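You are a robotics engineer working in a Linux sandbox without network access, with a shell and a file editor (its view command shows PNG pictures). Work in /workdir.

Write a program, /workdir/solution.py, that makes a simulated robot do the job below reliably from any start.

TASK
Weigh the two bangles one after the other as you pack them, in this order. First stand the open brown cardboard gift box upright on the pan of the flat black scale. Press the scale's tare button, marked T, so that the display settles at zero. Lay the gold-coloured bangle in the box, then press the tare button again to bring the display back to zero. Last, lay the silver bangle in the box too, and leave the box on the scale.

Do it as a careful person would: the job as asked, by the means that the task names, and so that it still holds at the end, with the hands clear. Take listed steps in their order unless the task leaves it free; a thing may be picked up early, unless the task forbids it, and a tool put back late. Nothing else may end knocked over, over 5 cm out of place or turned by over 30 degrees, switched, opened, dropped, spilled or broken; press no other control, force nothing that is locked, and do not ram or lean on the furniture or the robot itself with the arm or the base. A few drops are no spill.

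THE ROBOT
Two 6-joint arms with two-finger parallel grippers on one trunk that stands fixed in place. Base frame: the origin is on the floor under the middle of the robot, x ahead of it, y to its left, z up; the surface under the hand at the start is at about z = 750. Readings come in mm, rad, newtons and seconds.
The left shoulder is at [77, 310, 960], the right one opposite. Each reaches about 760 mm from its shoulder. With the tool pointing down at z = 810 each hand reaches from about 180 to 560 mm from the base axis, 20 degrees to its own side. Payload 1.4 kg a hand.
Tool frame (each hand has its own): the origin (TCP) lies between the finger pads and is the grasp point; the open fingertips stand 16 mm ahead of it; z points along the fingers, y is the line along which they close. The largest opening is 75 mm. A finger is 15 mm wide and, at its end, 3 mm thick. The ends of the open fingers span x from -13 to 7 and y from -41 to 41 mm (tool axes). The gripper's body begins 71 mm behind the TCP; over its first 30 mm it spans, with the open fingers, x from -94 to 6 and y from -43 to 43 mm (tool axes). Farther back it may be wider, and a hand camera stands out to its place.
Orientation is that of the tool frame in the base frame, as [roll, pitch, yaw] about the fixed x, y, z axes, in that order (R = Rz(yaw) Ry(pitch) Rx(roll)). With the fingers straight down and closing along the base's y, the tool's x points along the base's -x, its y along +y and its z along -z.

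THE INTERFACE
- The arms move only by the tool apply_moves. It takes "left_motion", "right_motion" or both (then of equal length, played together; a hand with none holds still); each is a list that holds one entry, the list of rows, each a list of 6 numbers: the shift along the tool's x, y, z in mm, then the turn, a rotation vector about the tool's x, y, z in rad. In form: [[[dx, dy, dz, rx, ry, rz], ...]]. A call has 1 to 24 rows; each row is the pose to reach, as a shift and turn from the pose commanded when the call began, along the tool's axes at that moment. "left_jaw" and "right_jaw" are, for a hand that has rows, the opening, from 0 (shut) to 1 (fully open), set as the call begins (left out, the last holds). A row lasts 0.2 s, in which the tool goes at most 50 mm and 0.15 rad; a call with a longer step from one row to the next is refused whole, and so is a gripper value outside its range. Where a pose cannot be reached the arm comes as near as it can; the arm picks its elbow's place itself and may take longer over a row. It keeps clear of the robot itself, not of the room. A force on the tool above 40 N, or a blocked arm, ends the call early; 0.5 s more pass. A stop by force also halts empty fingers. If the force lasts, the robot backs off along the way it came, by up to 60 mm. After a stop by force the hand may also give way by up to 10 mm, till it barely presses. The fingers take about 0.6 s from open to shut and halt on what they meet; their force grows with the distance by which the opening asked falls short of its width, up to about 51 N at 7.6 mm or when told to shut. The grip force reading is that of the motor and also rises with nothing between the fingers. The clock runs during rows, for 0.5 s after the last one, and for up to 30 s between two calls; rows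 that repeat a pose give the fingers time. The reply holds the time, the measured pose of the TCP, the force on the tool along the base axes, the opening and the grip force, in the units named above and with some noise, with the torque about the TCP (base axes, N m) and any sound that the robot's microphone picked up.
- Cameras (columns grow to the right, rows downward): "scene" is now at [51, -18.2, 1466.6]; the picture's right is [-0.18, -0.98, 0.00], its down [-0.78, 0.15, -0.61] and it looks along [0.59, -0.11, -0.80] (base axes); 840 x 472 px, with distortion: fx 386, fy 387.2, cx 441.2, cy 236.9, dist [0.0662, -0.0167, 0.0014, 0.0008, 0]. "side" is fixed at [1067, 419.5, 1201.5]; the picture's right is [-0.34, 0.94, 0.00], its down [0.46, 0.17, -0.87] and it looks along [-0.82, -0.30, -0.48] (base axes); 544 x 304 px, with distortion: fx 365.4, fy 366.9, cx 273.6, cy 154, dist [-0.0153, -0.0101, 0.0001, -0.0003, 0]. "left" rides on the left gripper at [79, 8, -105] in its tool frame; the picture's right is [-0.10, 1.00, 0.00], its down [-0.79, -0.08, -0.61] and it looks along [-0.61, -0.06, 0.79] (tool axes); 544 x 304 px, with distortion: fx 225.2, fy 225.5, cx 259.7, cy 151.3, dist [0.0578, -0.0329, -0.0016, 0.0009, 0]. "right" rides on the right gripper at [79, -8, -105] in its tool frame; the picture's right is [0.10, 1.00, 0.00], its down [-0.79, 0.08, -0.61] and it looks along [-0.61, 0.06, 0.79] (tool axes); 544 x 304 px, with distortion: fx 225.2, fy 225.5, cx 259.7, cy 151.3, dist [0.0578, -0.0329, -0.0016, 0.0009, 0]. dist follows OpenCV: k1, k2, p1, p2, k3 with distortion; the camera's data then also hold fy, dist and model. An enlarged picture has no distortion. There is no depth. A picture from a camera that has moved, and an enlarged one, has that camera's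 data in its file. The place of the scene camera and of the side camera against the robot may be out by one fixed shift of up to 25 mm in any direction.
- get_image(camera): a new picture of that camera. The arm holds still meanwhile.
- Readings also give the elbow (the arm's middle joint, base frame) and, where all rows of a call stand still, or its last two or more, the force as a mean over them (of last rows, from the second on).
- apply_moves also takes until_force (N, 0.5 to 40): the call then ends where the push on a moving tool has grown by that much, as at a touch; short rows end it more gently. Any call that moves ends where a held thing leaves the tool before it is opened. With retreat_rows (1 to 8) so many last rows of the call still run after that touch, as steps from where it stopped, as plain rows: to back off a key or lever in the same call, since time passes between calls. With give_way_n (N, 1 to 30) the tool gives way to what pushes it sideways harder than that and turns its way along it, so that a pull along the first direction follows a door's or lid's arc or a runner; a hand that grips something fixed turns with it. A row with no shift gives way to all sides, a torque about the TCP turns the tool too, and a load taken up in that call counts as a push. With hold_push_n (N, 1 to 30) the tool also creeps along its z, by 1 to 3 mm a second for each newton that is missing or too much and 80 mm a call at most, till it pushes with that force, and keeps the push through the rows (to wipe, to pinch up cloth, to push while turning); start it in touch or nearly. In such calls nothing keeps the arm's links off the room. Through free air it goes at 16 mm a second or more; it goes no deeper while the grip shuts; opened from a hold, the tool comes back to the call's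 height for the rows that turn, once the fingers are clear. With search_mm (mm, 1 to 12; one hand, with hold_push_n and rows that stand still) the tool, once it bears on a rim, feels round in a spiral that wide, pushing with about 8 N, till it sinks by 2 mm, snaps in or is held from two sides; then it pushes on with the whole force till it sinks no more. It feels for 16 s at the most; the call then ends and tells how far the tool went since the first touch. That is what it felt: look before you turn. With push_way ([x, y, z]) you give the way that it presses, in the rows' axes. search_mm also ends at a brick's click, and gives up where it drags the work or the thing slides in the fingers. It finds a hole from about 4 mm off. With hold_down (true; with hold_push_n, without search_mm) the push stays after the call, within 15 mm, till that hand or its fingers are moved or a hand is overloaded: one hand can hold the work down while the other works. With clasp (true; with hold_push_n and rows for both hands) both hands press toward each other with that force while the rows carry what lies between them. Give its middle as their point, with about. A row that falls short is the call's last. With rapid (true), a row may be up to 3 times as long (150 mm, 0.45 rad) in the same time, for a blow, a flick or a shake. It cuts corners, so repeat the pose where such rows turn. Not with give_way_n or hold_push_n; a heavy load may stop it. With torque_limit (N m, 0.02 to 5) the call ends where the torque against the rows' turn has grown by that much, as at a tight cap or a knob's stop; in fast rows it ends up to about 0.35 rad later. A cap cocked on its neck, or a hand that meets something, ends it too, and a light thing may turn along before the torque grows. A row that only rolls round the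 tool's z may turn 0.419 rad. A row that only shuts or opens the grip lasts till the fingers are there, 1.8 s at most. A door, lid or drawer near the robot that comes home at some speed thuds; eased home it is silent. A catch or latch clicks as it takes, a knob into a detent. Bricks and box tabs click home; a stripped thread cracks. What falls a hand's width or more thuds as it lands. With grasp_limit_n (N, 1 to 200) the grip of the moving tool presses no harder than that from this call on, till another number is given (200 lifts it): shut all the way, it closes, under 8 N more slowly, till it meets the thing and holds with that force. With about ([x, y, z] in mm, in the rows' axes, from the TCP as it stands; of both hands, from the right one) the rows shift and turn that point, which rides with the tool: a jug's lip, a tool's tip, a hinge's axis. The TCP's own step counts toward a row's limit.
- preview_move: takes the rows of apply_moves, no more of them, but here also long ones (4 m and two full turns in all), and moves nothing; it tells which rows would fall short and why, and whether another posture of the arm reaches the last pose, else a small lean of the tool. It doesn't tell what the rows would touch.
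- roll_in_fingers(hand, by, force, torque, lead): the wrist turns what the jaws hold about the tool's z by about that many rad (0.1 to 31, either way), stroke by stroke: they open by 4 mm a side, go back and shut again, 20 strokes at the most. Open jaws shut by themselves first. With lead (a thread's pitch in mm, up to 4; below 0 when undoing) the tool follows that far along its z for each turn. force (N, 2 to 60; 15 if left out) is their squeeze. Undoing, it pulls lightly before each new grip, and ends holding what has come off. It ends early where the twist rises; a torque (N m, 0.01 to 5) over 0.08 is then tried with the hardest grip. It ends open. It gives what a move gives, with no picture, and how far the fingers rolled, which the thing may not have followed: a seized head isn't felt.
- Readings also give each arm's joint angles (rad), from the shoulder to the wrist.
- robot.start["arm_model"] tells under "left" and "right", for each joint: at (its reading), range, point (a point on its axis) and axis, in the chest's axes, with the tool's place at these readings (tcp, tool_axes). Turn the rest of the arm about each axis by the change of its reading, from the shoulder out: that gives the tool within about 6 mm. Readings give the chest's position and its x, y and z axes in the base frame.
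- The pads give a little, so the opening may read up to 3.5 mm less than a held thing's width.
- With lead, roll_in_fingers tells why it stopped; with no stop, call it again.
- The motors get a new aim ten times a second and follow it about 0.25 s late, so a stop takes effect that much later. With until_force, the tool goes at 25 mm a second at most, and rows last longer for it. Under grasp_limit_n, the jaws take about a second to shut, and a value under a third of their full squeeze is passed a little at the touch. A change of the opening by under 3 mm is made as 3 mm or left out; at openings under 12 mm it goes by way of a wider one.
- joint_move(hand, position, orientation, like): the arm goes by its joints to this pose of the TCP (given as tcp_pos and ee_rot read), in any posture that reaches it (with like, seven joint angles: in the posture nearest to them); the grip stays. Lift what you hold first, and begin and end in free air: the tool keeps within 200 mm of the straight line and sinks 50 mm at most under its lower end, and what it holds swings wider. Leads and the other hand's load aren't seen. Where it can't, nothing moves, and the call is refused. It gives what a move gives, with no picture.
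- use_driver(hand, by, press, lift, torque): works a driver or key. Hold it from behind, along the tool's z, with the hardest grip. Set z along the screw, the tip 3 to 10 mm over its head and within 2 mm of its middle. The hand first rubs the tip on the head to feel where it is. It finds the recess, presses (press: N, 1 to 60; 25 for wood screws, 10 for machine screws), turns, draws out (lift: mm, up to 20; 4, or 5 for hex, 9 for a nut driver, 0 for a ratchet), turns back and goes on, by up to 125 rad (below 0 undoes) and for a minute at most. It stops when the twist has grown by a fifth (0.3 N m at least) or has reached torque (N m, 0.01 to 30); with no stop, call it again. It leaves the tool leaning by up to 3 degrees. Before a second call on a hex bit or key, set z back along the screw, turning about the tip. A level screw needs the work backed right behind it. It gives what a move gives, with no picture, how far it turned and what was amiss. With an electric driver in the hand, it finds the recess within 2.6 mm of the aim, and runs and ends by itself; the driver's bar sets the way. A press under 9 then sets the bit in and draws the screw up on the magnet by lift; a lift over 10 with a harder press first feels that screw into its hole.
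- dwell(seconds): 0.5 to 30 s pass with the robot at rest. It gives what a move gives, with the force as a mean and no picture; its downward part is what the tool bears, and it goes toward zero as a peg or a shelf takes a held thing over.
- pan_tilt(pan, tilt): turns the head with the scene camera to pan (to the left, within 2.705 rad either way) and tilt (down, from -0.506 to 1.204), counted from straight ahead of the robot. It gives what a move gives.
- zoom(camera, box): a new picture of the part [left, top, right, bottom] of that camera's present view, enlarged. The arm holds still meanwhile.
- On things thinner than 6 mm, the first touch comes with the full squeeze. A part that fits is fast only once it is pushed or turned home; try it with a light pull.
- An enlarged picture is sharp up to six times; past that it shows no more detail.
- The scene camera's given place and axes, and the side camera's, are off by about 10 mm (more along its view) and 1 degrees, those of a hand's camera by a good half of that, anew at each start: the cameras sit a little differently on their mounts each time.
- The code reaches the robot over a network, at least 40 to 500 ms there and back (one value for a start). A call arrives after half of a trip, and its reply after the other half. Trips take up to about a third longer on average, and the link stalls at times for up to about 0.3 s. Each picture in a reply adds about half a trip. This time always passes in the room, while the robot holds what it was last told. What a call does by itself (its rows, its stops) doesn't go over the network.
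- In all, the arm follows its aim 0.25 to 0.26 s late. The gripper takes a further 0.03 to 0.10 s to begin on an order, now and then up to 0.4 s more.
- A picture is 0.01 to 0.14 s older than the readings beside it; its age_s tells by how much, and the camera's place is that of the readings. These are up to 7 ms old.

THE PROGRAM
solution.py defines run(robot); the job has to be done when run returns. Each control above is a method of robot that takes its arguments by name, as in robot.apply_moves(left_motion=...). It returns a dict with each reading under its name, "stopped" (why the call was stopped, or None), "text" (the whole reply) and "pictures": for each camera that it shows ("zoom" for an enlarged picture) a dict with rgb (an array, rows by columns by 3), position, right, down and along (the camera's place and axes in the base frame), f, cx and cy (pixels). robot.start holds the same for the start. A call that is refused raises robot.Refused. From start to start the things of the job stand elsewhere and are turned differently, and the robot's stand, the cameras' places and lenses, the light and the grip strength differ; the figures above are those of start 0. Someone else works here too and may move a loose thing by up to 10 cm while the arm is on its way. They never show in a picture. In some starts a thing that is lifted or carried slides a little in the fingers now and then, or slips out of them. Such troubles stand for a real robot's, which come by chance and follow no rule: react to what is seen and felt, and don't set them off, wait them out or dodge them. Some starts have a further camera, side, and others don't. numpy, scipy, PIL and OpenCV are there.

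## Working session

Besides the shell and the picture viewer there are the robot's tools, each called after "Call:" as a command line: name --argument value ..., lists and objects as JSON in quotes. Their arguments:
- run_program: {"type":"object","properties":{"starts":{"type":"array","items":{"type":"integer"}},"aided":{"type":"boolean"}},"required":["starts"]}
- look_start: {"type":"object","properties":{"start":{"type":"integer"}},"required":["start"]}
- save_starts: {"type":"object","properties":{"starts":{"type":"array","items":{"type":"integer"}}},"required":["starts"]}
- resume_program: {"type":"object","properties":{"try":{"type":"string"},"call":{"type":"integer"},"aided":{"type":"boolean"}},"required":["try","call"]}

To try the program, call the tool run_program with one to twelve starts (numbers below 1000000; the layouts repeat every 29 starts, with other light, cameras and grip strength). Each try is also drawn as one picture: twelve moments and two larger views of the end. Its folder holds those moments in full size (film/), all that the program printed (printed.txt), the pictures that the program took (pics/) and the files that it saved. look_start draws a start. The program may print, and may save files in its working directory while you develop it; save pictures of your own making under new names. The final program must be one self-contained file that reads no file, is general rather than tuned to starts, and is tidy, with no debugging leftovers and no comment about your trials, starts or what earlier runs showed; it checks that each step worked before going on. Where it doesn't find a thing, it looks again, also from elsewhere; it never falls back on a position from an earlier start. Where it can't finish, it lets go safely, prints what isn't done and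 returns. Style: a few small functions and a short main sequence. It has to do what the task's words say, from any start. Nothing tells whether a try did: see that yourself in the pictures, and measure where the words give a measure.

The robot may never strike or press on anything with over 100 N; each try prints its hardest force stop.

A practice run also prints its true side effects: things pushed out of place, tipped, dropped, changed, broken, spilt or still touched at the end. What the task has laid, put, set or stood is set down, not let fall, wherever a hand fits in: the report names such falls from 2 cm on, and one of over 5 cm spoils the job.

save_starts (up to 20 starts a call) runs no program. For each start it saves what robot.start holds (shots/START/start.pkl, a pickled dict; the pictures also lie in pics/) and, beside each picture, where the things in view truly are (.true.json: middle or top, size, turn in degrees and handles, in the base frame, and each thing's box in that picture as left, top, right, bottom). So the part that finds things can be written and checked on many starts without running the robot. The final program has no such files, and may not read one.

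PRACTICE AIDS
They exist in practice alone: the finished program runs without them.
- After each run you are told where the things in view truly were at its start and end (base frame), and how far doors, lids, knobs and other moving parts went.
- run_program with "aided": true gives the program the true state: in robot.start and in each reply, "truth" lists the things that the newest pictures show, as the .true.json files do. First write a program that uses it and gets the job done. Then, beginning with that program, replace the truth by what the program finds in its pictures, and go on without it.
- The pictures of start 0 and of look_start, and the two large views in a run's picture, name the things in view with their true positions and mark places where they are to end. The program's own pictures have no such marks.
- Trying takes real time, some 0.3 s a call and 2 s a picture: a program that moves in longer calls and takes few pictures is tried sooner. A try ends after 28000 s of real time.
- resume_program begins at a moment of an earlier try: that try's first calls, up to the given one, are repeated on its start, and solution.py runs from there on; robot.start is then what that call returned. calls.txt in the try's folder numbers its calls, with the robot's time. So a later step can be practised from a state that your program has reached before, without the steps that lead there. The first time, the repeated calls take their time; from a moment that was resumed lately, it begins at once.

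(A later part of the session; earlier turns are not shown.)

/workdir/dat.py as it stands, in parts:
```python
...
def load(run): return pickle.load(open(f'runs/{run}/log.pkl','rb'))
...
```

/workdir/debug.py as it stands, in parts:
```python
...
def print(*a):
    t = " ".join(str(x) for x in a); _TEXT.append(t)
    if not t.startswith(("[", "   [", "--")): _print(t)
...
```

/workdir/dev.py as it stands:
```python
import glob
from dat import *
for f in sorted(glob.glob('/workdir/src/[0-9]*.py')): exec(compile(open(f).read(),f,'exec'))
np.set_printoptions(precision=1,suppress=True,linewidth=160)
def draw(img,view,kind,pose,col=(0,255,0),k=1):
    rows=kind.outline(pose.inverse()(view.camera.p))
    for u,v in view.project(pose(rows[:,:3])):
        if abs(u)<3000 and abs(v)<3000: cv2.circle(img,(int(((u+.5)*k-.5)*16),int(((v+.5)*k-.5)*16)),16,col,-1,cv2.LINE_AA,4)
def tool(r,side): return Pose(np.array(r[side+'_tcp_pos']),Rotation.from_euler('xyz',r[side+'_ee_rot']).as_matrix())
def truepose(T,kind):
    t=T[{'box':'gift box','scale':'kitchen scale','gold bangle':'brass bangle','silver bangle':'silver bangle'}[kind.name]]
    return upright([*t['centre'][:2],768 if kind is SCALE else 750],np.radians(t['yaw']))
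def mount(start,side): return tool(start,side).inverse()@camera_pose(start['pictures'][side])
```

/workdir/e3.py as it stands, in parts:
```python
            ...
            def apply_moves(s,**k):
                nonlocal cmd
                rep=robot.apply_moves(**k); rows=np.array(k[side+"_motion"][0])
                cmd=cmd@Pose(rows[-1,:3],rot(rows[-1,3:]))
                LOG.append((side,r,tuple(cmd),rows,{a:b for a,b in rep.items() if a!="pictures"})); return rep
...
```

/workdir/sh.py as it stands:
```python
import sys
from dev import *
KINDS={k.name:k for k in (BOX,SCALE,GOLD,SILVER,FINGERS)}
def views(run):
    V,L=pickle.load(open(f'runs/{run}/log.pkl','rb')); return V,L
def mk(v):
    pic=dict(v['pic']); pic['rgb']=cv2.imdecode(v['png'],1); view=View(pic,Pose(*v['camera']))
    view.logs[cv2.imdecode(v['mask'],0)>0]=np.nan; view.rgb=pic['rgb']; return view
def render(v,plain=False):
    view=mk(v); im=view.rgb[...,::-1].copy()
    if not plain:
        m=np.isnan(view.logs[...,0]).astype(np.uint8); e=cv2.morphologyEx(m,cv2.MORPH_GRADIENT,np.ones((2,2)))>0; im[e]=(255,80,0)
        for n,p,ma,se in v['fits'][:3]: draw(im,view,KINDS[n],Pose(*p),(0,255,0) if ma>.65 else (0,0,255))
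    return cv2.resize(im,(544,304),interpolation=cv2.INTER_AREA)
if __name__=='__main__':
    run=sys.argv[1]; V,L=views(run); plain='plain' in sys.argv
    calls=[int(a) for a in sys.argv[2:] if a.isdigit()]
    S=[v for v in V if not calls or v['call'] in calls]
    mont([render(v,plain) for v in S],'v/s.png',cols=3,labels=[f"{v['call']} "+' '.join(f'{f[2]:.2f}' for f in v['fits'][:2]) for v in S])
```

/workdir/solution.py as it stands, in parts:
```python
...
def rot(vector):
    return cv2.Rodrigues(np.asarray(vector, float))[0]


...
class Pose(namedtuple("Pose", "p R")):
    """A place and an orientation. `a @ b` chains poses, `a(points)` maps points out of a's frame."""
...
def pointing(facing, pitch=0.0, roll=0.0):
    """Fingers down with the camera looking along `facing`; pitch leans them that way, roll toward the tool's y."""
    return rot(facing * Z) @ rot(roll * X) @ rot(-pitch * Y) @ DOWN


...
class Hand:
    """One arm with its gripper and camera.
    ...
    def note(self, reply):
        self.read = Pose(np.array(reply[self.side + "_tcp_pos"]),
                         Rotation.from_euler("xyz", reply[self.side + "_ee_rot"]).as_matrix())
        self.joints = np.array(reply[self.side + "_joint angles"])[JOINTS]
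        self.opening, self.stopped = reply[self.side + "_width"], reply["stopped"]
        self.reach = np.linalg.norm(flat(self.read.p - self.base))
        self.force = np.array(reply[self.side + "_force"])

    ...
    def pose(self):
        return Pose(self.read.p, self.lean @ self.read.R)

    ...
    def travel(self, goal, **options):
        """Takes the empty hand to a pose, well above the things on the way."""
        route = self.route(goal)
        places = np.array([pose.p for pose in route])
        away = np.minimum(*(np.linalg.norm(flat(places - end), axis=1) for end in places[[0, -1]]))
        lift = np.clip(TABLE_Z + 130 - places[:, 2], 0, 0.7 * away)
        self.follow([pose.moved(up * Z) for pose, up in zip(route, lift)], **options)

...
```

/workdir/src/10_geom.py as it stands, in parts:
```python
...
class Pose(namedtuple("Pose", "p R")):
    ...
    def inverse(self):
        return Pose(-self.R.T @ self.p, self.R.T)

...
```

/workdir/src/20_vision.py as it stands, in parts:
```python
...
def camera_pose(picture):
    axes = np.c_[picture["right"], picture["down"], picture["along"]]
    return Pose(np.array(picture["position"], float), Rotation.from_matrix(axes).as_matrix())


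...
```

Call:
run_program --starts '[11,0]'

```text
start 11: the program ran to its end; ended at 221 s after 152 calls; force stops 0; side effects: none; picture: runs/008_start11/film.png
truly, at the start (base frame, mm): gift box middle [561.0, 141.0, 764.0], turned -19.0 degrees; kitchen scale pan top [479.0, -55.0, 768.0], turned -135.0 degrees; kitchen scale tare button middle [367.0, -21.0, 769.0], slid to -0.0 (shut 0.0, open 2.0); brass bangle middle [257.0, -180.0, 752.0], turned 65.0 degrees; gift box top [561.0, 141.0, 751.0], turned -19.0 degrees; silver bangle middle [301.0, -318.0, 752.0], turned -50.0 degrees; pliers middle [524.0, -294.0, 758.0], turned -65.0 degrees; kitchen scale middle [467.0, -42.0, 759.0], turned -135.0 degrees; teaspoon middle [417.0, -417.0, 757.0], turned -50.0 degrees; ruler middle [509.0, -410.0, 751.0], turned -43.0 degrees
truly, at the end (base frame, mm): gift box middle [478.0, -59.0, 782.0], turned -24.0 degrees; kitchen scale pan top [479.0, -55.0, 768.0], turned -135.0 degrees; kitchen scale tare button middle [367.0, -21.0, 769.0], slid to -0.0 (shut 0.0, open 2.0); brass bangle middle [478.0, -56.0, 772.0], turned 7.0 degrees; gift box top [478.0, -59.0, 769.0], turned -24.0 degrees; silver bangle middle [479.0, -57.0, 777.0], turned -91.0 degrees; teaspoon middle [417.0, -417.0, 757.0], turned -50.0 degrees
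truly, parts that move: kitchen scale tare button slides from 0 (shut) to 2 (open) mm: -0 at the start, -0 to 2 on the way, -0 at the end; bead organiser lid turns from 0 (shut) to 110 (open) degrees: -0 at the start, -0 to -0 on the way, -0 at the end
zero by head False
   SOUND ['heard: click']
zero by hand True
zero by head True
zero by head False
   SOUND ['heard: click']
zero by hand True
zero by head True
zero by head False

start 0: the program ran to its end; ended at 231 s after 188 calls; force stops 0; side effects: none; picture: runs/008_start0/film.png
truly, at the start (base frame, mm): gift box middle [696.0, 194.0, 764.0], turned -31.0 degrees; kitchen scale pan top [550.0, -55.0, 768.0], turned -135.0 degrees; kitchen scale tare button middle [438.0, -21.0, 769.0], slid to -0.0 (shut 0.0, open 2.0); brass bangle middle [393.0, -107.0, 752.0], turned -142.0 degrees; gift box top [696.0, 194.0, 751.0], turned -31.0 degrees; silver bangle middle [400.0, -262.0, 752.0], turned -135.0 degrees; pliers middle [595.0, -294.0, 758.0], turned -65.0 degrees; teaspoon middle [488.0, -417.0, 757.0], turned -50.0 degrees; kitchen scale middle [537.0, -42.0, 759.0], turned -135.0 degrees; ruler middle [580.0, -410.0, 751.0], turned -43.0 degrees
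truly, at the end (base frame, mm): gift box middle [546.0, -55.0, 782.0], turned -106.0 degrees; kitchen scale pan top [550.0, -55.0, 768.0], turned -135.0 degrees; kitchen scale tare button middle [438.0, -20.0, 769.0], slid to -0.0 (shut 0.0, open 2.0); brass bangle middle [552.0, -52.0, 772.0], turned -144.0 degrees; gift box top [546.0, -55.0, 769.0], turned -106.0 degrees; silver bangle middle [550.0, -50.0, 777.0], turned -138.0 degrees; teaspoon middle [488.0, -417.0, 757.0], turned -50.0 degrees
truly, parts that move: kitchen scale tare button slides from 0 (shut) to 2 (open) mm: -0 at the start, -0 to 2 on the way, -0 at the end; bead organiser lid turns from 0 (shut) to 110 (open) degrees: -0 at the start, -0 to -0 on the way, -0 at the end
zero by head False
   SOUND ['heard: click']
zero by hand True
zero by head True
zero by head False
   SOUND ['heard: click']
zero by hand True
zero by head True
zero by head False
```

```bash
cd /workdir && cut -c1-150 runs/008_start0/debug.txt | sed -n 17,175p
```

```text
   [15] find scale m0.97 s1.00 p[538.  -37.3 768.6] d[1.3 1.2 0.6] yaw-136 tilt0.3 cpu0.0
-- transfer box
[17] l n28 to[511.1   2.  863.3] err[-0.8  0.6  2.1] ang[-0.2  0.2  0.1] f[-6.5  5.6  0.1] w75.1  
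   [18] find scale m0.80 s0.48 p[536.9 -36.  760.1] d[-1.1  1.3 -8.5] yaw-134 tilt2.5 cpu0.6
-- take box Hold(side=-1, pitch=np.float64(0.5235987755982988))
[19] l n18 to[616.  192.9 842.9] err[-1.3 -0.1 -3.5] ang[0.  0.5 0.2] f[-1.8  0.4  1.3] w23.5  
   [20] find box m0.75 s1.00 p[698.2 197.3 744. ] d[-2.6  0.5 -9. ] yaw60 tilt0.2 cpu0.9
[21] l n3 to[637.1 204.2 798.1] err[-1.2 -0.1 -1.9] ang[0.1 0.2 0.1] f[-9.   2.4  0.1] w23.5  
   [22] find box m0.77 s0.94 p[698.8 196.3 744.7] d[ 0.4 -1.2  0.5] yaw60 tilt0.1 cpu0.9
[23] l n5 to[655.1 213.  770.1] err[-1.8  0.3 -3.6] ang[0.3 0.4 0.1] f[-7.8  1.4  1.5] w23.5  
[24] l n6 to[653.3 213.3 766.5] err[ 0.2  0.4 -0.3] ang[-0.2  0.4 -0.1] f[ 4.7 -1.2  1.1] w0.6 {'grasp_limit_n': 20} 
[25] l n3 to[646.6 214.7 794.2] err[ 1.3 -1.3  1.4] ang[ 0.  -0.  -0.1] f[11.5 -3.3 -3.3] w0.6  
   [26] refine box m0.84 s0.66 p[695.1 196.2 789. ] d[0.1 1.4 2.8] yaw61 tilt19.0 cpu0.0
-- put box
[28] l n32 to[552.5  -7.9 800.4] err[-0.9  2.1 -5.2] ang[0.4 0.7 0.3] f[-6.2  4.2 -0.1] w0.6  
   [29] refine box m0.88 s0.66 p[547.3 -50.8 772.6] d[-0.3  0.2  0. ] yaw-15 tilt0.7 cpu0.0
   [30] find scale m0.89 s0.28 p[539.3 -40.4 763.2] d[-1.7 -2.6  1.3] yaw-134 tilt0.4 cpu0.6
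[31] l n1 to[550.3  -5.  801.2] err[-2.5  1.6 -5.9] ang[ 0.5  0.9 -0.2] f[-1.2  0.8 -1.8] w0.6  
[32] l n1 to[552.8  -8.1 800.4] err[-0.3  2.3 -0.4] ang[0.4 0.3 0. ] f[ 7.  -3.2 -2.2] w0.6  
   [33] refine box m0.85 s0.66 p[548.3 -50.8 777.1] d[ 0.2 -0.2 -0.1] yaw-15 tilt0.3 cpu0.0
   [34] find scale m0.89 s0.28 p[539.7 -40.2 763.9] d[-1.3 -2.4  2. ] yaw-134 tilt0.4 cpu0.6
[35] l n1 to[552.5  -6.5 795. ] err[ 1.3 -0.4  4.3] ang[-0.2 -0.   0.2] f[-0.4  1.4  0.1] w0.6  
[36] l n1 to[552.5  -7.3 790. ] err[ 0.8  0.3 -1.8] ang[ 0.2  0.  -0. ] f[ 1.5 -0.4  0.8] w0.6  
[37] l n1 to[552.5  -8.  785. ] err[ 1.  -0.   2.4] ang[-0.2  0.1  0.1] f[-0.3  0.1  0.2] w0.6  
[38] l n1 to[552.5  -8.  780. ] err[ 2.9 -0.6  6.6] ang[ 0.  -0.3  0. ] f[-6.9  4.9  2.6] w0.6  
[39] l n1 to[552.5  -8.  775. ] err[ 2.5 -1.1 12. ] ang[-0.2 -0.3  0. ] f[ 8.9 -5.   2.9] w0.6  
[40] l n4 to[555.   -9.1 787. ] err[ 0.7 -0.4  0. ] ang[ 0.   0.2 -0.1] f[ 1.9 -0.6 -0.1] w12.5  
[41] l n6 to[534.3  -3.7 826.2] err[1.9 0.5 1.2] ang[-0.3 -0.3  0.3] f[10.7 -7.8 -0.9] w12.5  
[42] l n2 to[519.3   1.4 857.7] err[ 2.  -0.1  2.2] ang[-0.3 -0.2  0.2] f[ 7.7 -4.5 -0.1] w12.5  
[45] l n28 to[ 143.2  514.4 1000. ] err[-0.7 -2.5  2.6] ang[ 0.3 -0.1  0. ] f[2.7 3.7 1.9] w74.8  
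zero by head False
-- tare
[48] r n25 to[439.9 -15.2 867.6] err[-2.1  3.3  3. ] ang[ 0.7 -0.1  0.2] f[ 0.  -0.5  2.6] w0.0  
   [49] find scale m0.68 s0.83 p[533.4 -47.3 768.8] d[ -4.5 -10.    0.2] yaw-138 tilt5.0 cpu0.7
[50] r n4 to[441.4 -15.1 810.7] err[-0.7  0.9 -2.3] ang[0.1 0.  0. ] f[-8.7 -5.4  0.3] w0.0  
   [51] find scale m0.75 s0.74 p[534.3 -44.2 773.9] d[-4.4 -4.   2.1] yaw-138 tilt1.1 cpu0.7
[52] r n1 to[436.6 -18.1 811.1] err[-1.5 -1.7 -3. ] ang[-0.3  0.1 -0. ] f[ 9.2  5.4 -0.3] w0.0  
   [53] find scale m0.70 s0.74 p[533.7 -44.1 773.7] d[0.1 0.2 1.6] yaw-139 tilt0.4 cpu0.7
[54] r n1 to[436.5 -17.8 800.2] err[-2.4 -2.  -2.2] ang[-0.3  0.4  0.1] f[-2.8 -1.7  2.1] w0.0  
[55] r n1 to[436.2 -18.  793. ] err[-2.4 -1.4 -2.2] ang[-0.1  0.3  0.1] f[-2.3 -2.   1.5] w0.0  
[56] r n1 to[436.5 -17.8 788. ] err[ 0.5 -0.4 -0.6] ang[-0.1 -0.2  0.1] f[ 0.7 -1.3  0.6] w0.0  
   SOUND ['heard: click']
[57] r n1 to[436.5 -17.8 783. ] err[0.6 0.4 1.7] ang[ 0.2 -0.4  0.1] f[2.9 1.5 3.8] w0.0  
[58] r n1 to[436.5 -17.8 778. ] err[ 1.6 -0.3  6.6] ang[ 0.2 -0.4 -0.2] f[-6.7 -5.2  3.2] w0.0  
[59] r n1 to[436.5 -17.8 773. ] err[ 0.8  0.5 11.1] ang[ 0.  -0.2  0.3] f[ 0.5 -0.4  7.1] w0.0  
[60] r n1 to[436.5 -17.8 768. ] err[ 1.1 -0.  15.9] ang[ 0.2 -0.1  0.1] f[-3.3 -3.1  9.1] w0.0  
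[61] r n1 to[436.5 -17.8 763. ] err[ 0.9  0.2 20.7] ang[ 0.2 -0.3  0.2] f[ 2.   0.  10.4] w0.0  
[62] r n5 to[437.4 -17.6 842.2] err[-0.2 -0.4 -0.8] ang[-0.   0.3  0. ] f[-1.6 -1.1 -1.4] w0.0  
   [65] find scale m0.71 s0.82 p[536.7 -42.9 768.5] d[ 3.2  1.3 -4.7] yaw-138 tilt1.2 cpu0.7
zero by hand True
[66] r n1 to[437.2 -18.  850. ] err[-0.5  0.3 -1. ] ang[ 0.1 -0.1  0.1] f[ 5.3  1.6 -2. ] w0.0  
[68] r n25 to[ 143.2 -514.4 1000. ] err[-1.7  1.4  1.4] ang[0.1 0.5 0. ] f[ 3.6 -4.1  2.2] w74.8  
zero by head True
   [70] find box m0.94 s1.00 p[549.1 -51.  770.6] d[-1.4 -0.8  1.9] yaw-16 tilt0.4 cpu0.0
-- transfer gold bangle
[72] r n25 to[514.4 -59.  867.6] err[-2.1  1.   2.7] ang[0.6 0.  0.2] f[-9.  -5.  -0.3] w74.8  
   [73] find box m0.85 s0.95 p[552.9 -52.2 767.9] d[ 3.8 -1.2 -2.7] yaw72 tilt0.7 cpu0.9
-- take gold bangle Hold(side=1, pitch=0)
[74] r n7 to[ 360.7 -110.8  841.9] err[-1.4 -1.1  0.6] ang[ 0.1 -0.3 -0.1] f[3.8 1.1 1.2] w23.8  
   [75] find gold bangle m0.95 s0.97 p[ 395.2 -107.6  746.5] d[ 1.3 -5.8  0.2] yaw0 tilt2.2 cpu0.0
[76] r n4 to[ 363.  -118.   782.5] err[-2.3 -1.3 -2. ] ang[-0.4  0.   0.1] f[0.5 0.1 3. ] w23.8  
   [77] find gold bangle m0.92 s0.80 p[ 394.6 -111.2  747.5] d[-0.9  0.   1. ] yaw0 tilt0.5 cpu0.0
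[78] r n1 to[ 362.4 -117.8  771.8] err[-0.4 -1.4 -2.4] ang[ 0.   0.2 -0.2] f[-2.6  0.5  0.6] w23.8  
[79] r n1 to[ 362.3 -118.   764.4] err[ 0.2 -0.2  0.2] ang[ 0.1 -0.1 -0.2] f[1.5 0.  5.8] w23.8  
[80] r n1 to[ 362.4 -117.8  759.4] err[-0.2  0.3  4.9] ang[-0.1 -0.2  0.1] f[-6.5 -2.9  6.7] w23.8  
[81] r n1 to[ 362.4 -117.8  754.4] err[-0.3  0.4  9.9] ang[0.5 0.1 0.1] f[-1.3 -1.1 11.1] w23.8  
[82] r n6 to[ 362.1 -117.4  764.3] err[ 2.1  0.1 -0.1] ang[ 0.2 -0.5 -0.1] f[ 0.7 -0.6  4.9] w5.2 {'grasp_limit_n': 20} 
[83] r n3 to[ 364.2 -117.3  792.2] err[-0.8 -1.1 -1.7] ang[-0.   0.3 -0.2] f[ 1.3  0.8 -1.5] w5.2  
   [84] refine gold bangle m0.97 s0.65 p[ 394.3 -112.2  776.3] d[-1.6 -0.7  1.7] yaw-80 tilt1.4 cpu0.0
-- put gold bangle
[85] r n11 to[520.1 -60.5 820.7] err[-1.2  0.4 -0.3] ang[-0.2  0.5 -0. ] f[-9.8 -3.3 -0.3] w5.2  
   [86] refine gold bangle m0.93 s0.67 p[551.5 -53.8 805.7] d[ 1.  -1.  -2.9] yaw-78 tilt5.4 cpu0.0
   [87] find box m0.91 s0.80 p[551.7 -55.4 767. ] d[-0.3 -2.2 -0.5] yaw72 tilt1.8 cpu1.0
[88] r n1 to[518.2 -60.5 823.7] err[-2.2 -2.3 -0.7] ang[-0.4  0.8 -0. ] f[-3.2 -1.3 -2.1] w5.2  
[89] r n1 to[518.8 -63.4 823.7] err[-1.2  0.2 -3.9] ang[0.1 0.2 0.1] f[ 8.   4.2 -1.1] w5.2  
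   [90] refine gold bangle m0.91 s0.67 p[550.9 -57.3 802.6] d[ 1.1 -0.6 -1.6] yaw-78 tilt4.1 cpu0.0
   [91] find box m0.78 s0.80 p[551.9 -58.  766.9] d[ 0.9 -1.   0.4] yaw72 tilt0.1 cpu1.0
[92] r n1 to[516.2 -63.9 826. ] err[-3.2 -1.5 -2.8] ang[-0.3  0.6 -0. ] f[ 4.2  2.3 -2. ] w5.2  
[93] r n1 to[519.  -64.3 826. ] err[-0.7  0.4  0.1] ang[-0.1  0.2  0.1] f[-8.7 -3.3 -0.4] w5.2  
   [94] refine gold bangle m0.85 s0.67 p[551.4 -57.5 809.2] d[-0.   0.1  0.4] yaw-78 tilt3.3 cpu0.0
   [95] find box m0.85 s0.81 p[551.8 -57.6 766.4] d[-0.2  0.4 -0.6] yaw72 tilt1.3 cpu0.9
[96] r n1 to[519.  -63.5 821.1] err[-2.3 -0.9 -4.5] ang[-0.5  0.5  0. ] f[-9.  -3.8  0.6] w5.2  
[97] r n1 to[519.6 -63.  816.1] err[ 2.2 -0.7 -2.8] ang[-0.1  0.2 -0.2] f[ 4.3  1.8 -0.4] w5.2  
[98] r n1 to[520.3 -62.6 811.1] err[-0.8  0.9 -1.4] ang[-0.1  0.1  0.1] f[10.3  4.  -0.5] w5.2  
[99] r n1 to[520.9 -62.1 806.1] err[ 0.2  0.2 -2.3] ang[ 0.1 -0.1 -0.1] f[-0.5  0.3  3. ] w5.2  
[100] r n1 to[521.6 -61.7 801.1] err[ 1.7  0.3 -3.8] ang[ 0.  -0.1  0.1] f[ 3.2  1.2 -0.3] w5.2  
[101] r n1 to[522.3 -61.2 796.1] err[1.  0.9 1.1] ang[-0.  -0.2  0.2] f[ 6.   2.1 -0.5] w5.2  
[102] r n1 to[522.9 -60.8 791.1] err[-1.  -0.7 -5.8] ang[ 0.   0.2 -0.2] f[-7.2 -3.4  1.5] w5.2  
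[103] r n1 to[523.4 -60.4 786.1] err[-1.3  0.2 -1.1] ang[-0.2  0.3  0.2] f[2.5 1.1 1.1] w5.2  
[104] r n1 to[523.4 -60.4 781.1] err[-0.6 -1.5  3.7] ang[ 0.3  0.3 -0.3] f[10.5  4.4  4.3] w5.2  
[105] r n1 to[523.4 -60.4 776.1] err[-1.5 -0.   8.1] ang[0.3 0.2 0.2] f[-0.1  0.   6.1] w5.2  
[106] r n1 to[523.4 -60.4 771.1] err[-1.6  0.3 12.8] ang[0.3 0.2 0.2] f[ 0.8 -0.6  7.2] w5.2  
[107] r n4 to[521.8 -60.1 783.9] err[-0.8  0.6  0.9] ang[-0.1  0.2  0.1] f[-9.6 -3.8  2.3] w13.0  
[108] r n6 to[518.8 -61.2 829.7] err[ 1.2 -1.8 -0.6] ang[-0.2  0.2 -0.2] f[-1.8 -1.7 -2.9] w13.0  
[109] r n2 to[518.4 -64.1 864. ] err[ 0.6 -0.4 -1.1] ang[-0.   0.1 -0.1] f[-3.4 -0.4 -2. ] w13.0  
[112] r n25 to[ 143.2 -514.4 1000. ] err[-1.2  1.6  1.6] ang[-0.3  0.  -0.2] f[ 2.8 -4.2  2.6] w75.1  
zero by head False
   [114] find box m0.94 s1.00 p[549.  -51.3 769.8] d[-1.5 -1.1  1.2] yaw-16 tilt0.5 cpu0.0
-- tare
[116] r n25 to[439.9 -15.2 867.6] err[ 0.8  1.4 -1.6] ang[ 0.4 -0.2 -0.2] f[-6.8 -4.6  0. ] w0.0  
   [117] find scale m0.72 s0.84 p[537.9 -44.3 769.6] d[-0.1 -7.   1. ] yaw-138 tilt1.4 cpu0.7
[118] r n4 to[441.3 -17.2 808.7] err[-3.  -0.8 -3.9] ang[0.2 0.1 0.1] f[3.6 1.8 1.8] w0.0  
   [119] find scale m0.69 s0.69 p[535.3 -45.5 772.5] d[-3.3 -3.3  2.8] yaw-139 tilt0.9 cpu0.7
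[120] r n1 to[437.9 -18.6 810. ] err[-3.5 -3.2 -3.5] ang[-0.4  0.6 -0.2] f[ 9.4  5.8 -0.5] w0.0  
   [121] find scale m0.72 s0.74 p[533.6 -44.7 772.6] d[-1.3  0.4  1.6] yaw-139 tilt0.2 cpu0.7
[122] r n1 to[436.7 -18.3 811.9] err[-1.8 -2.  -2. ] ang[-0.1  0.3  0.1] f[ 0.4 -0.2 -1.1] w0.0  
   [123] find scale m0.71 s0.74 p[533.8 -44.  772.4] d[ 0.1  0.7 -0.5] yaw-138 tilt0.2 cpu0.7
[124] r n1 to[436.8 -18.1 799.8] err[1.3 0.4 1.1] ang[ 0.5 -1.  -0. ] f[-0.2  0.3  2.8] w0.0  
[125] r n1 to[437.4 -17.9 795.9] err[-4.2 -3.1 -4.7] ang[-0.5  0.7  0.1] f[-7.1 -4.7  1.4] w0.0  
[126] r n1 to[436.8 -18.1 790.9] err[ 0.4  0.8 -0.5] ang[ 0.2 -0.4 -0. ] f[-5.4 -4.6  1.3] w0.0  
[127] r n1 to[436.8 -18.1 785.9] err[2.8 0.1 0.9] ang[ 0.4 -0.5 -0.1] f[-0.1  0.7  2.3] w0.0  
   SOUND ['heard: click']
[128] r n1 to[436.8 -18.1 780.9] err[1.8 1.  3.5] ang[ 0.3 -0.7 -0. ] f[-3.6 -3.5  4.6] w0.0  
[129] r n1 to[436.8 -18.1 775.9] err[ 3.  -0.2  8.5] ang[ 0.6 -0.7 -0.2] f[4.5 1.7 5.4] w0.0  
[130] r n1 to[436.8 -18.1 770.9] err[ 1.7  1.5 12.9] ang[ 0.5 -0.7 -0. ] f[0.5 0.1 8.1] w0.0  
[131] r n1 to[436.8 -18.1 765.9] err[ 2.5  0.3 17.7] ang[ 0.6 -0.7 -0.1] f[ 0.3  0.5 10. ] w0.0  
[132] r n5 to[439.3 -17.8 841.8] err[-0.3 -1.5 -0.8] ang[-0.3  0.2 -0.3] f[-0.7  1.  -2.4] w0.0  
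   [135] find scale m0.68 s0.82 p[538.3 -44.3 768.5] d[ 4.3 -0.2 -4.3] yaw-138 tilt0.8 cpu0.7
zero by hand True
[136] r n1 to[439.  -19.3 850. ] err[-1.5 -0.4 -0.3] ang[ 0.2 -0.2  0.1] f[ 1.6  1.2 -2. ] w0.0  
[138] r n25 to[ 143.2 -514.4 1000. ] err[-2.1  0.8 -0.2] ang[-0.6  0.3 -0.1] f[ 1.9 -3.6  1.9] w75.1  
zero by head True
-- transfer silver bangle
[141] r n25 to[514.  -59.3 866.8] err[-1.9  1.8  2.7] ang[ 0.8 -0.5  0.2] f[-0.3 -0.7  1. ] w75.1  
   [142] find box m0.86 s0.96 p[550.9 -52.6 766.9] d[ 1.9 -1.3 -2.9] yaw72 tilt0.4 cpu1.0
-- take silver bangle Hold(side=1, pitch=0)
[143] r n10 to[ 365.4 -262.2  845.5] err[-2.1 -0.   0.9] ang[-0.4 -0.4  0.1] f[5.2 0.6 0. ] w24.1  
   [144] find silver bangle m1.00 s0.98 p[ 402.8 -261.2  748.9] d[ 4.3 -5.8 -0.8] yaw0 tilt1.3 cpu0.0
[145] r n4 to[ 369.6 -270.   784.6] err[-2.5  2.3 -1.4] ang[-0.2  0.1  0.2] f[-3.  -0.1  2.2] w24.1  
   [146] find silver bangle m1.00 s0.82 p[ 401.3 -262.1  748.2] d[-0.7  1.1 -0.3] yaw0 tilt0.7 cpu0.0
[147] r n1 to[ 368.6 -269.2  771.9] err[-1.1  1.4 -1. ] ang[-0.   0.1  0.1] f[-0.3  1.2  1.8] w24.1  
[148] r n1 to[ 368.3 -268.8  765.9] err[-1.4  0.8 -1.4] ang[0.1 0.  0.1] f[0.9 0.2 1.9] w24.1  
[149] r n1 to[ 368.6 -269.2  760.9] err[-0.9  0.3  3.4] ang[0.2 0.4 0.3] f[-2.8  0.6  5.1] w24.1  
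[150] r n1 to[ 368.6 -269.2  755.9] err[-1.1  1.2  8.1] ang[0.1 0.3 0.3] f[ 2.8 -0.7 10. ] w24.1  
[151] r n6 to[ 367.5 -268.   764. ] err[-3.7 -1.3  0.2] ang[ 0.1  0.7 -0.2] f[ 1.  -0.1  3.6] w5.2 {'grasp_limit_n': 20} 
[152] r n3 to[ 363.8 -269.3  792.2] err[-1.6 -0.6 -0.7] ang[-0.3  0.2 -0. ] f[-0.1 -0.4 -2.4] w5.2  
   [153] refine silver bangle m1.00 s0.68 p[ 394.3 -263.   773.8] d[ 0.   0.1 -1. ] yaw-80 tilt1.0 cpu0.0
-- put silver bangle
[154] r n17 to[517.7 -61.8 823.5] err[-2.5 -0.8 -0.6] ang[-0.3  0.2 -0.1] f[-9.6 -5.  -0.9] w5.2  
   [155] refine silver bangle m1.00 s0.70 p[550.2 -55.5 805.1] d[ 1.9 -1.1 -2.8] yaw-79 tilt5.9 cpu0.0
   [156] find box m0.82 s0.82 p[550.4 -54.5 767.8] d[-0.5 -1.1  0.8] yaw72 tilt1.6 cpu1.0
[157] r n1 to[514.  -63.2 828.2] err[-3.2 -1.4 -5.3] ang[-0.3  0.8  0.1] f[12.6  5.2 -1.3] w5.2  
[158] r n2 to[515.7 -63.9 827.9] err[-3.1  0.7 -3.3] ang[-0.4  0.6 -0.2] f[-8.7 -3.   0.9] w5.2  
   [159] refine silver bangle m0.95 s0.70 p[545.8 -54.8 806.2] d[-0.9  0.6  0.9] yaw-77 tilt1.6 cpu0.0
   [160] find box m0.81 s0.81 p[551.  -57.9 766.5] d[ 1.3 -2.  -0.6] yaw72 tilt1.1 cpu0.9
[161] r n1 to[517.7 -64.8 825.8] err[-2.3 -0.3 -5.5] ang[-0.4  0.4 -0.2] f[12.1  5.7 -0.9] w5.2  
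   [162] refine silver bangle m0.95 s0.70 p[549.8 -57.6 802.6] d[ 0.5 -0.2 -0.5] yaw-79 tilt3.6 cpu0.0
   [163] find box m0.80 s0.82 p[551.4 -55.3 768.1] d[-0.2  1.6  1. ] yaw72 tilt0.5 cpu0.9
[164] r n1 to[513.9 -65.9 827.2] err[-4.7 -2.5 -4.6] ang[-0.3  0.6  0. ] f[ 8.   3.1 -1.4] w5.2  
[165] r n1 to[516.8 -63.2 827.2] err[-3.7 -2.1 -2.6] ang[-0.2  0.8 -0.1] f[-9.7 -3.5  0. ] w5.2  
   [166] refine silver bangle m0.98 s0.70 p[547.8 -57.6 806. ] d[ 0.5 -0.4 -0.7] yaw-78 tilt4.5 cpu0.0
   [167] find box m0.79 s0.83 p[550.3 -54.7 766.9] d[-0.7  0.3 -1. ] yaw72 tilt0.5 cpu0.9
[168] r n1 to[512.4 -65.7 827.7] err[-3.3 -0.6 -3.7] ang[-0.3  0.4  0.2] f[12.2  4.8 -0.9] w5.2  
[169] r n4 to[515.4 -57.2 827.7] err[-2.8 -1.6 -4.2] ang[-0.3  0.5 -0. ] f[ 1.4 -0.3 -1.3] w5.2  
   [170] refine silver bangle m0.90 s0.70 p[546.4 -55.6 806.1] d[-1.4  1.3  1.8] yaw-87 tilt1.4 cpu0.0
   [171] find box m0.87 s0.84 p[550.2 -54.9 767.9] d[-0.2  0.3  1. ] yaw72 tilt1.2 cpu1.0
[172] r n1 to[513.8 -58.5 818.5] err[-2.5 -2.2 -1.3] ang[-0.4  0.3 -0.2] f[1.9 2.  0.9] w5.2  
[173] r n1 to[514.9 -58.2 813.5] err[-1.5 -1.3 -4.5] ang[-0.1  0.2 -0. ] f[-13.5  -4.7  -1.4] w5.2  
[174] r n1 to[516.1 -57.8 808.5] err[-3.6  0.  -4. ] ang[-0.2  0.5  0.2] f[-3.  -1.3  1.3] w5.2  
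```

View /workdir/runs/008_start0/film.png

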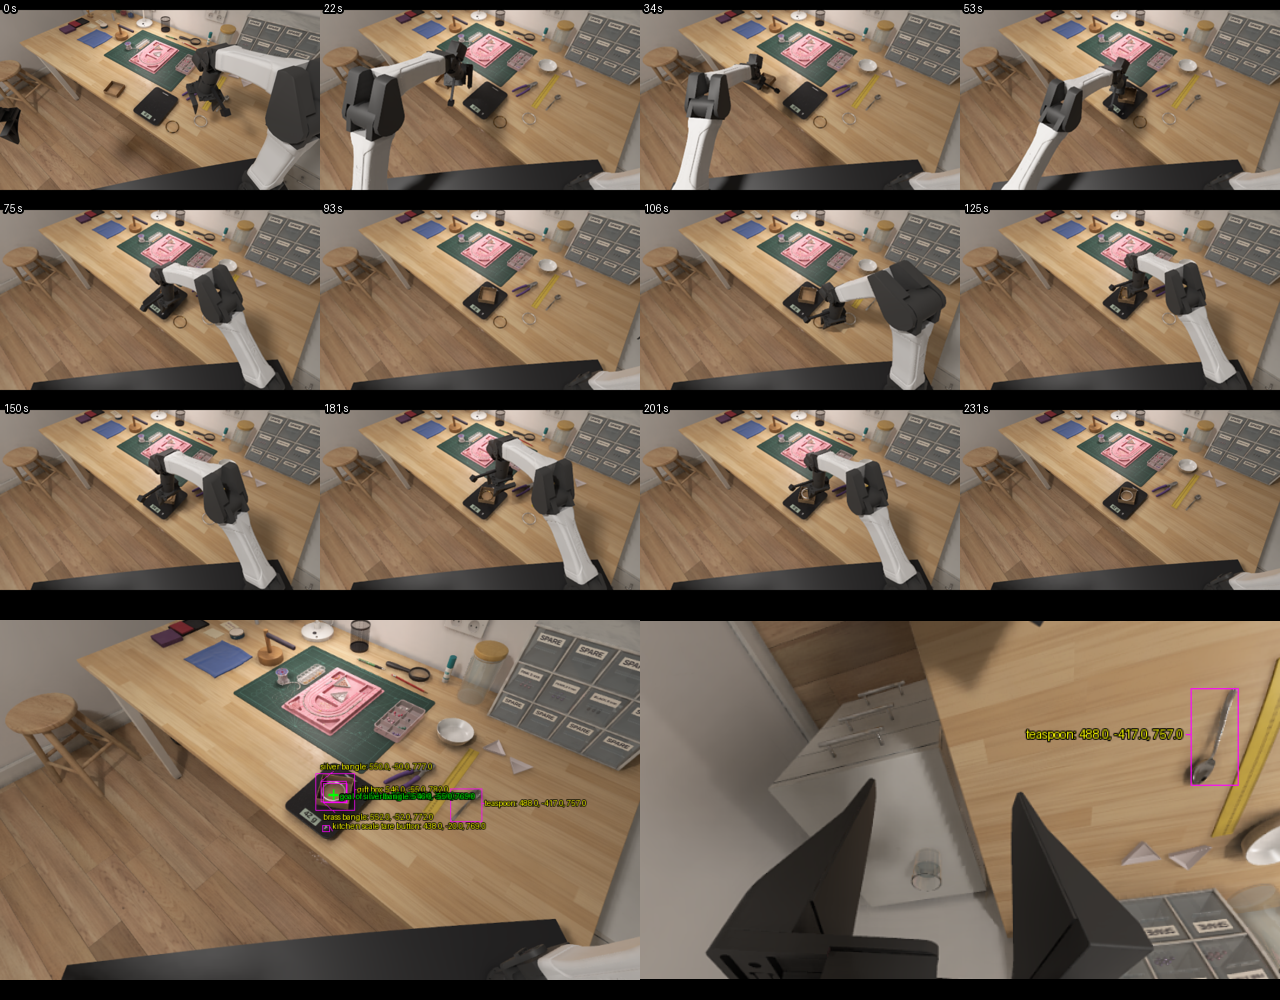

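```bash
cd /workdir && python3 - <<'E'
from sh import *
V,L=views('008_start0'); print([v['call'] for v in V][-14:])
R={c:r for c,n,r in L}
# drift between last reply and picture
st=pickle.load(open('shots/0/start.pkl','rb'))
for v in V:
    c=v['call']
    cam=camera_pose(v['pic'])
    if cam.p[2]>1300: continue
    k=c
    while k>0 and 'left_tcp_pos' not in R[k]: k-=1
    d=min((np.linalg.norm((cam@mount(st,s).inverse()).p-tool(R[k],s).p),s) for s in('left','right'))
    print(c,f'{d[0]:.1f}',v['pic'].get('age_s'),end=' | ')
print([ (c,r['text'][-200:]) for c,n,r in L if c==57]); print(R[57].keys())
E
python3 sh.py 008_start0 18 22 26 30 53 86 87 110 114 155 156 184 188
```

```text
[153, 155, 156, 159, 160, 162, 163, 166, 167, 170, 171, 184, 187, 188]
2 1.0 0.023 | 4 1.3 0.042 | 18 0.5 0.038 | 20 1.0 0.021 | 22 0.7 0.017 | 26 2.1 0.024 | 29 0.5 0.047 | 30 0.5 0.024 | 33 0.4 0.041 | 34 0.4 0.018 | 43 0.5 0.032 | 49 1.3 0.03 | 51 1.1 0.033 | 53 1.1 0.022 | 64 1.2 0.026 | 65 1.2 0.043 | 73 1.6 0.028 | 75 1.5 0.042 | 77 1.7 0.021 | 84 1.4 0.049 | 86 1.6 0.033 | 87 1.7 0.037 | 90 1.5 0.034 | 91 1.5 0.047 | 94 1.4 0.021 | 95 1.4 0.034 | 110 1.4 0.026 | 117 1.6 0.046 | 119 1.0 0.018 | 121 1.3 0.044 | 123 1.6 0.026 | 134 1.1 0.027 | 135 1.1 0.02 | 142 1.1 0.032 | 144 2.3 0.034 | 146 1.5 0.036 | 153 1.4 0.041 | 155 1.2 0.037 | 156 1.2 0.04 | 159 1.6 0.037 | 160 1.6 0.051 | 162 1.9 0.02 | 163 2.0 0.034 | 166 1.9 0.037 | 167 2.0 0.041 | 170 1.5 0.032 | 171 1.5 0.045 | 184 1.6 0.038 | [(57, "oints allow a turn about the tool's z of: [0.349, -3.84]\nchest position: [-0.1, 0.0, 959.9]\nchest axes: [[1.0, 0.0, 0.0], [0.0, 1.0, 0.0], [0.0, 0.0, 1.0]]\nhead pan, tilt: [-0.098, 0.951]\nheard: click")]
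dict_keys(['stopped', 'text', 'clock', 'left_tcp_pos', 'left_ee_rot', 'left_force', 'left_moment', 'left_width', 'left_grasp_force', 'left_joint angles', 'left_elbow', 'right_tcp_pos', 'right_ee_rot', 'right_force', 'right_moment', 'right_width', 'right_grasp_force', 'right_joint angles', 'right_elbow', "right joints allow a turn about the tool's z of", 'chest position', 'chest axes', 'head pan, tilt', 'heard'])
```

View /workdir/v/s.png

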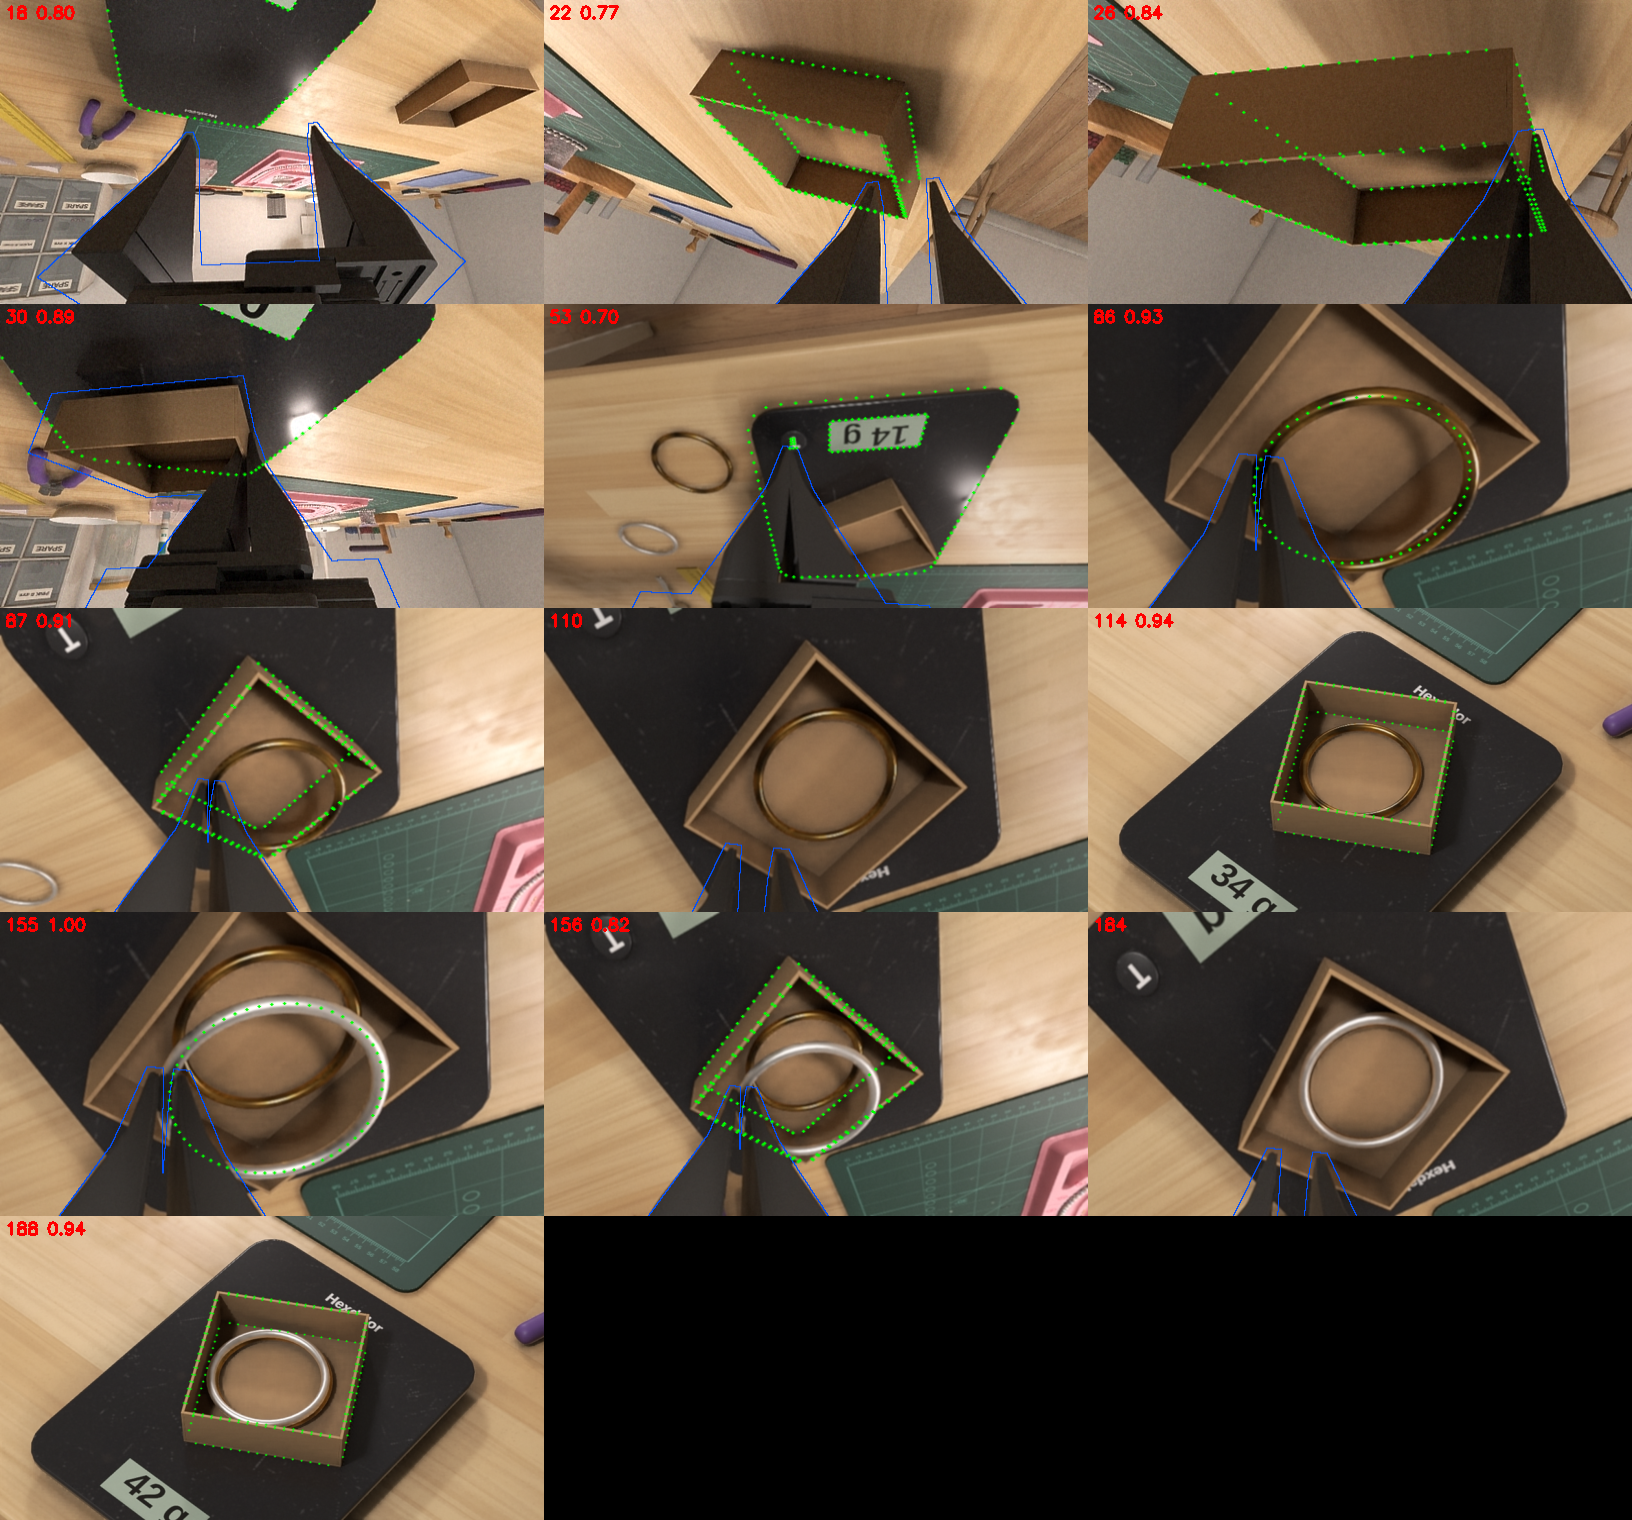

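```bash
cd /workdir && cat > e4.py <<'E'

def run(robot):
    np.set_printoptions(precision=1,suppress=True)
    h=Hand(robot,"left")
    c=Pose(h.base+rot(0.3*Z)@X*450+880*Z,pointing(0.3))
    h.travel(c); print("at",h.pose.p-c.p)
    def raw(rows,**k):
        r=robot.apply_moves(left_motion=[rows],**k); h.note(r)
        print(h.pose.p-c.p,r["stopped"],[l for l in r["text"].split("\n") if not l.startswith(("left","right","chest","head","clock"))],[k for k in r if not k.startswith(("left","right","chest","head","clock"))])
    raw([[-20*k,0,0,0,0,0] for k in range(1,7)])
    raw([[0,0,0,0,0,0]])
    raw([[20*k,0,0,0,0,0] for k in range(1,7)])
    raw([[0,0,0,0,0,0]])
    raw([[20*k,0,0,0,0,0] for k in range(1,3)])
E
cat src/10* src/20* src/30* e4.py > solution.py
```

```text
(no output)
```

Call:
run_program --starts '[0]' --aided true

```text
start 0: the program ran to its end; ended at 7 s after 6 calls; force stops 0; side effects: none; picture: runs/009_start0/film.png
truly, at the start (base frame, mm): gift box middle [696.0, 194.0, 764.0], turned -31.0 degrees; kitchen scale pan top [550.0, -55.0, 768.0], turned -135.0 degrees; kitchen scale tare button middle [438.0, -21.0, 769.0], slid to -0.0 (shut 0.0, open 2.0); brass bangle middle [393.0, -107.0, 752.0], turned -142.0 degrees; gift box top [696.0, 194.0, 751.0], turned -31.0 degrees; silver bangle middle [400.0, -262.0, 752.0], turned -135.0 degrees; pliers middle [595.0, -294.0, 758.0], turned -65.0 degrees; teaspoon middle [488.0, -417.0, 757.0], turned -50.0 degrees; kitchen scale middle [537.0, -42.0, 759.0], turned -135.0 degrees; ruler middle [580.0, -410.0, 751.0], turned -43.0 degrees
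truly, at the end (base frame, mm): gift box middle [696.0, 194.0, 764.0], turned -31.0 degrees; kitchen scale pan top [550.0, -55.0, 768.0], turned -135.0 degrees; kitchen scale tare button middle [438.0, -21.0, 769.0], slid to -0.0 (shut 0.0, open 2.0); brass bangle middle [393.0, -107.0, 752.0], turned -142.0 degrees; gift box top [696.0, 194.0, 751.0], turned -31.0 degrees; silver bangle middle [400.0, -262.0, 752.0], turned -135.0 degrees; pliers middle [595.0, -294.0, 758.0], turned -65.0 degrees; teaspoon middle [488.0, -417.0, 757.0], turned -50.0 degrees; kitchen scale middle [537.0, -42.0, 759.0], turned -135.0 degrees; ruler middle [580.0, -410.0, 751.0], turned -43.0 degrees
truly, parts that move: kitchen scale tare button slides from 0 (shut) to 2 (open) mm: -0 at the start, -0 to -0 on the way, -0 at the end
at [ 0.6 -1.7  3.9]
[13.3  2.4  0.1] None [] ['stopped', 'text', 'truth', 'pictures']
[13.   2.3 -1.3] None [] ['stopped', 'text', 'truth', 'pictures']
[-103.1  -34.4   -6. ] None [] ['stopped', 'text', 'truth', 'pictures']
[-103.3  -34.5   -6.1] None [] ['stopped', 'text', 'truth', 'pictures']
[-141.   -46.1   -4.7] None [] ['stopped', 'text', 'truth', 'pictures']
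```

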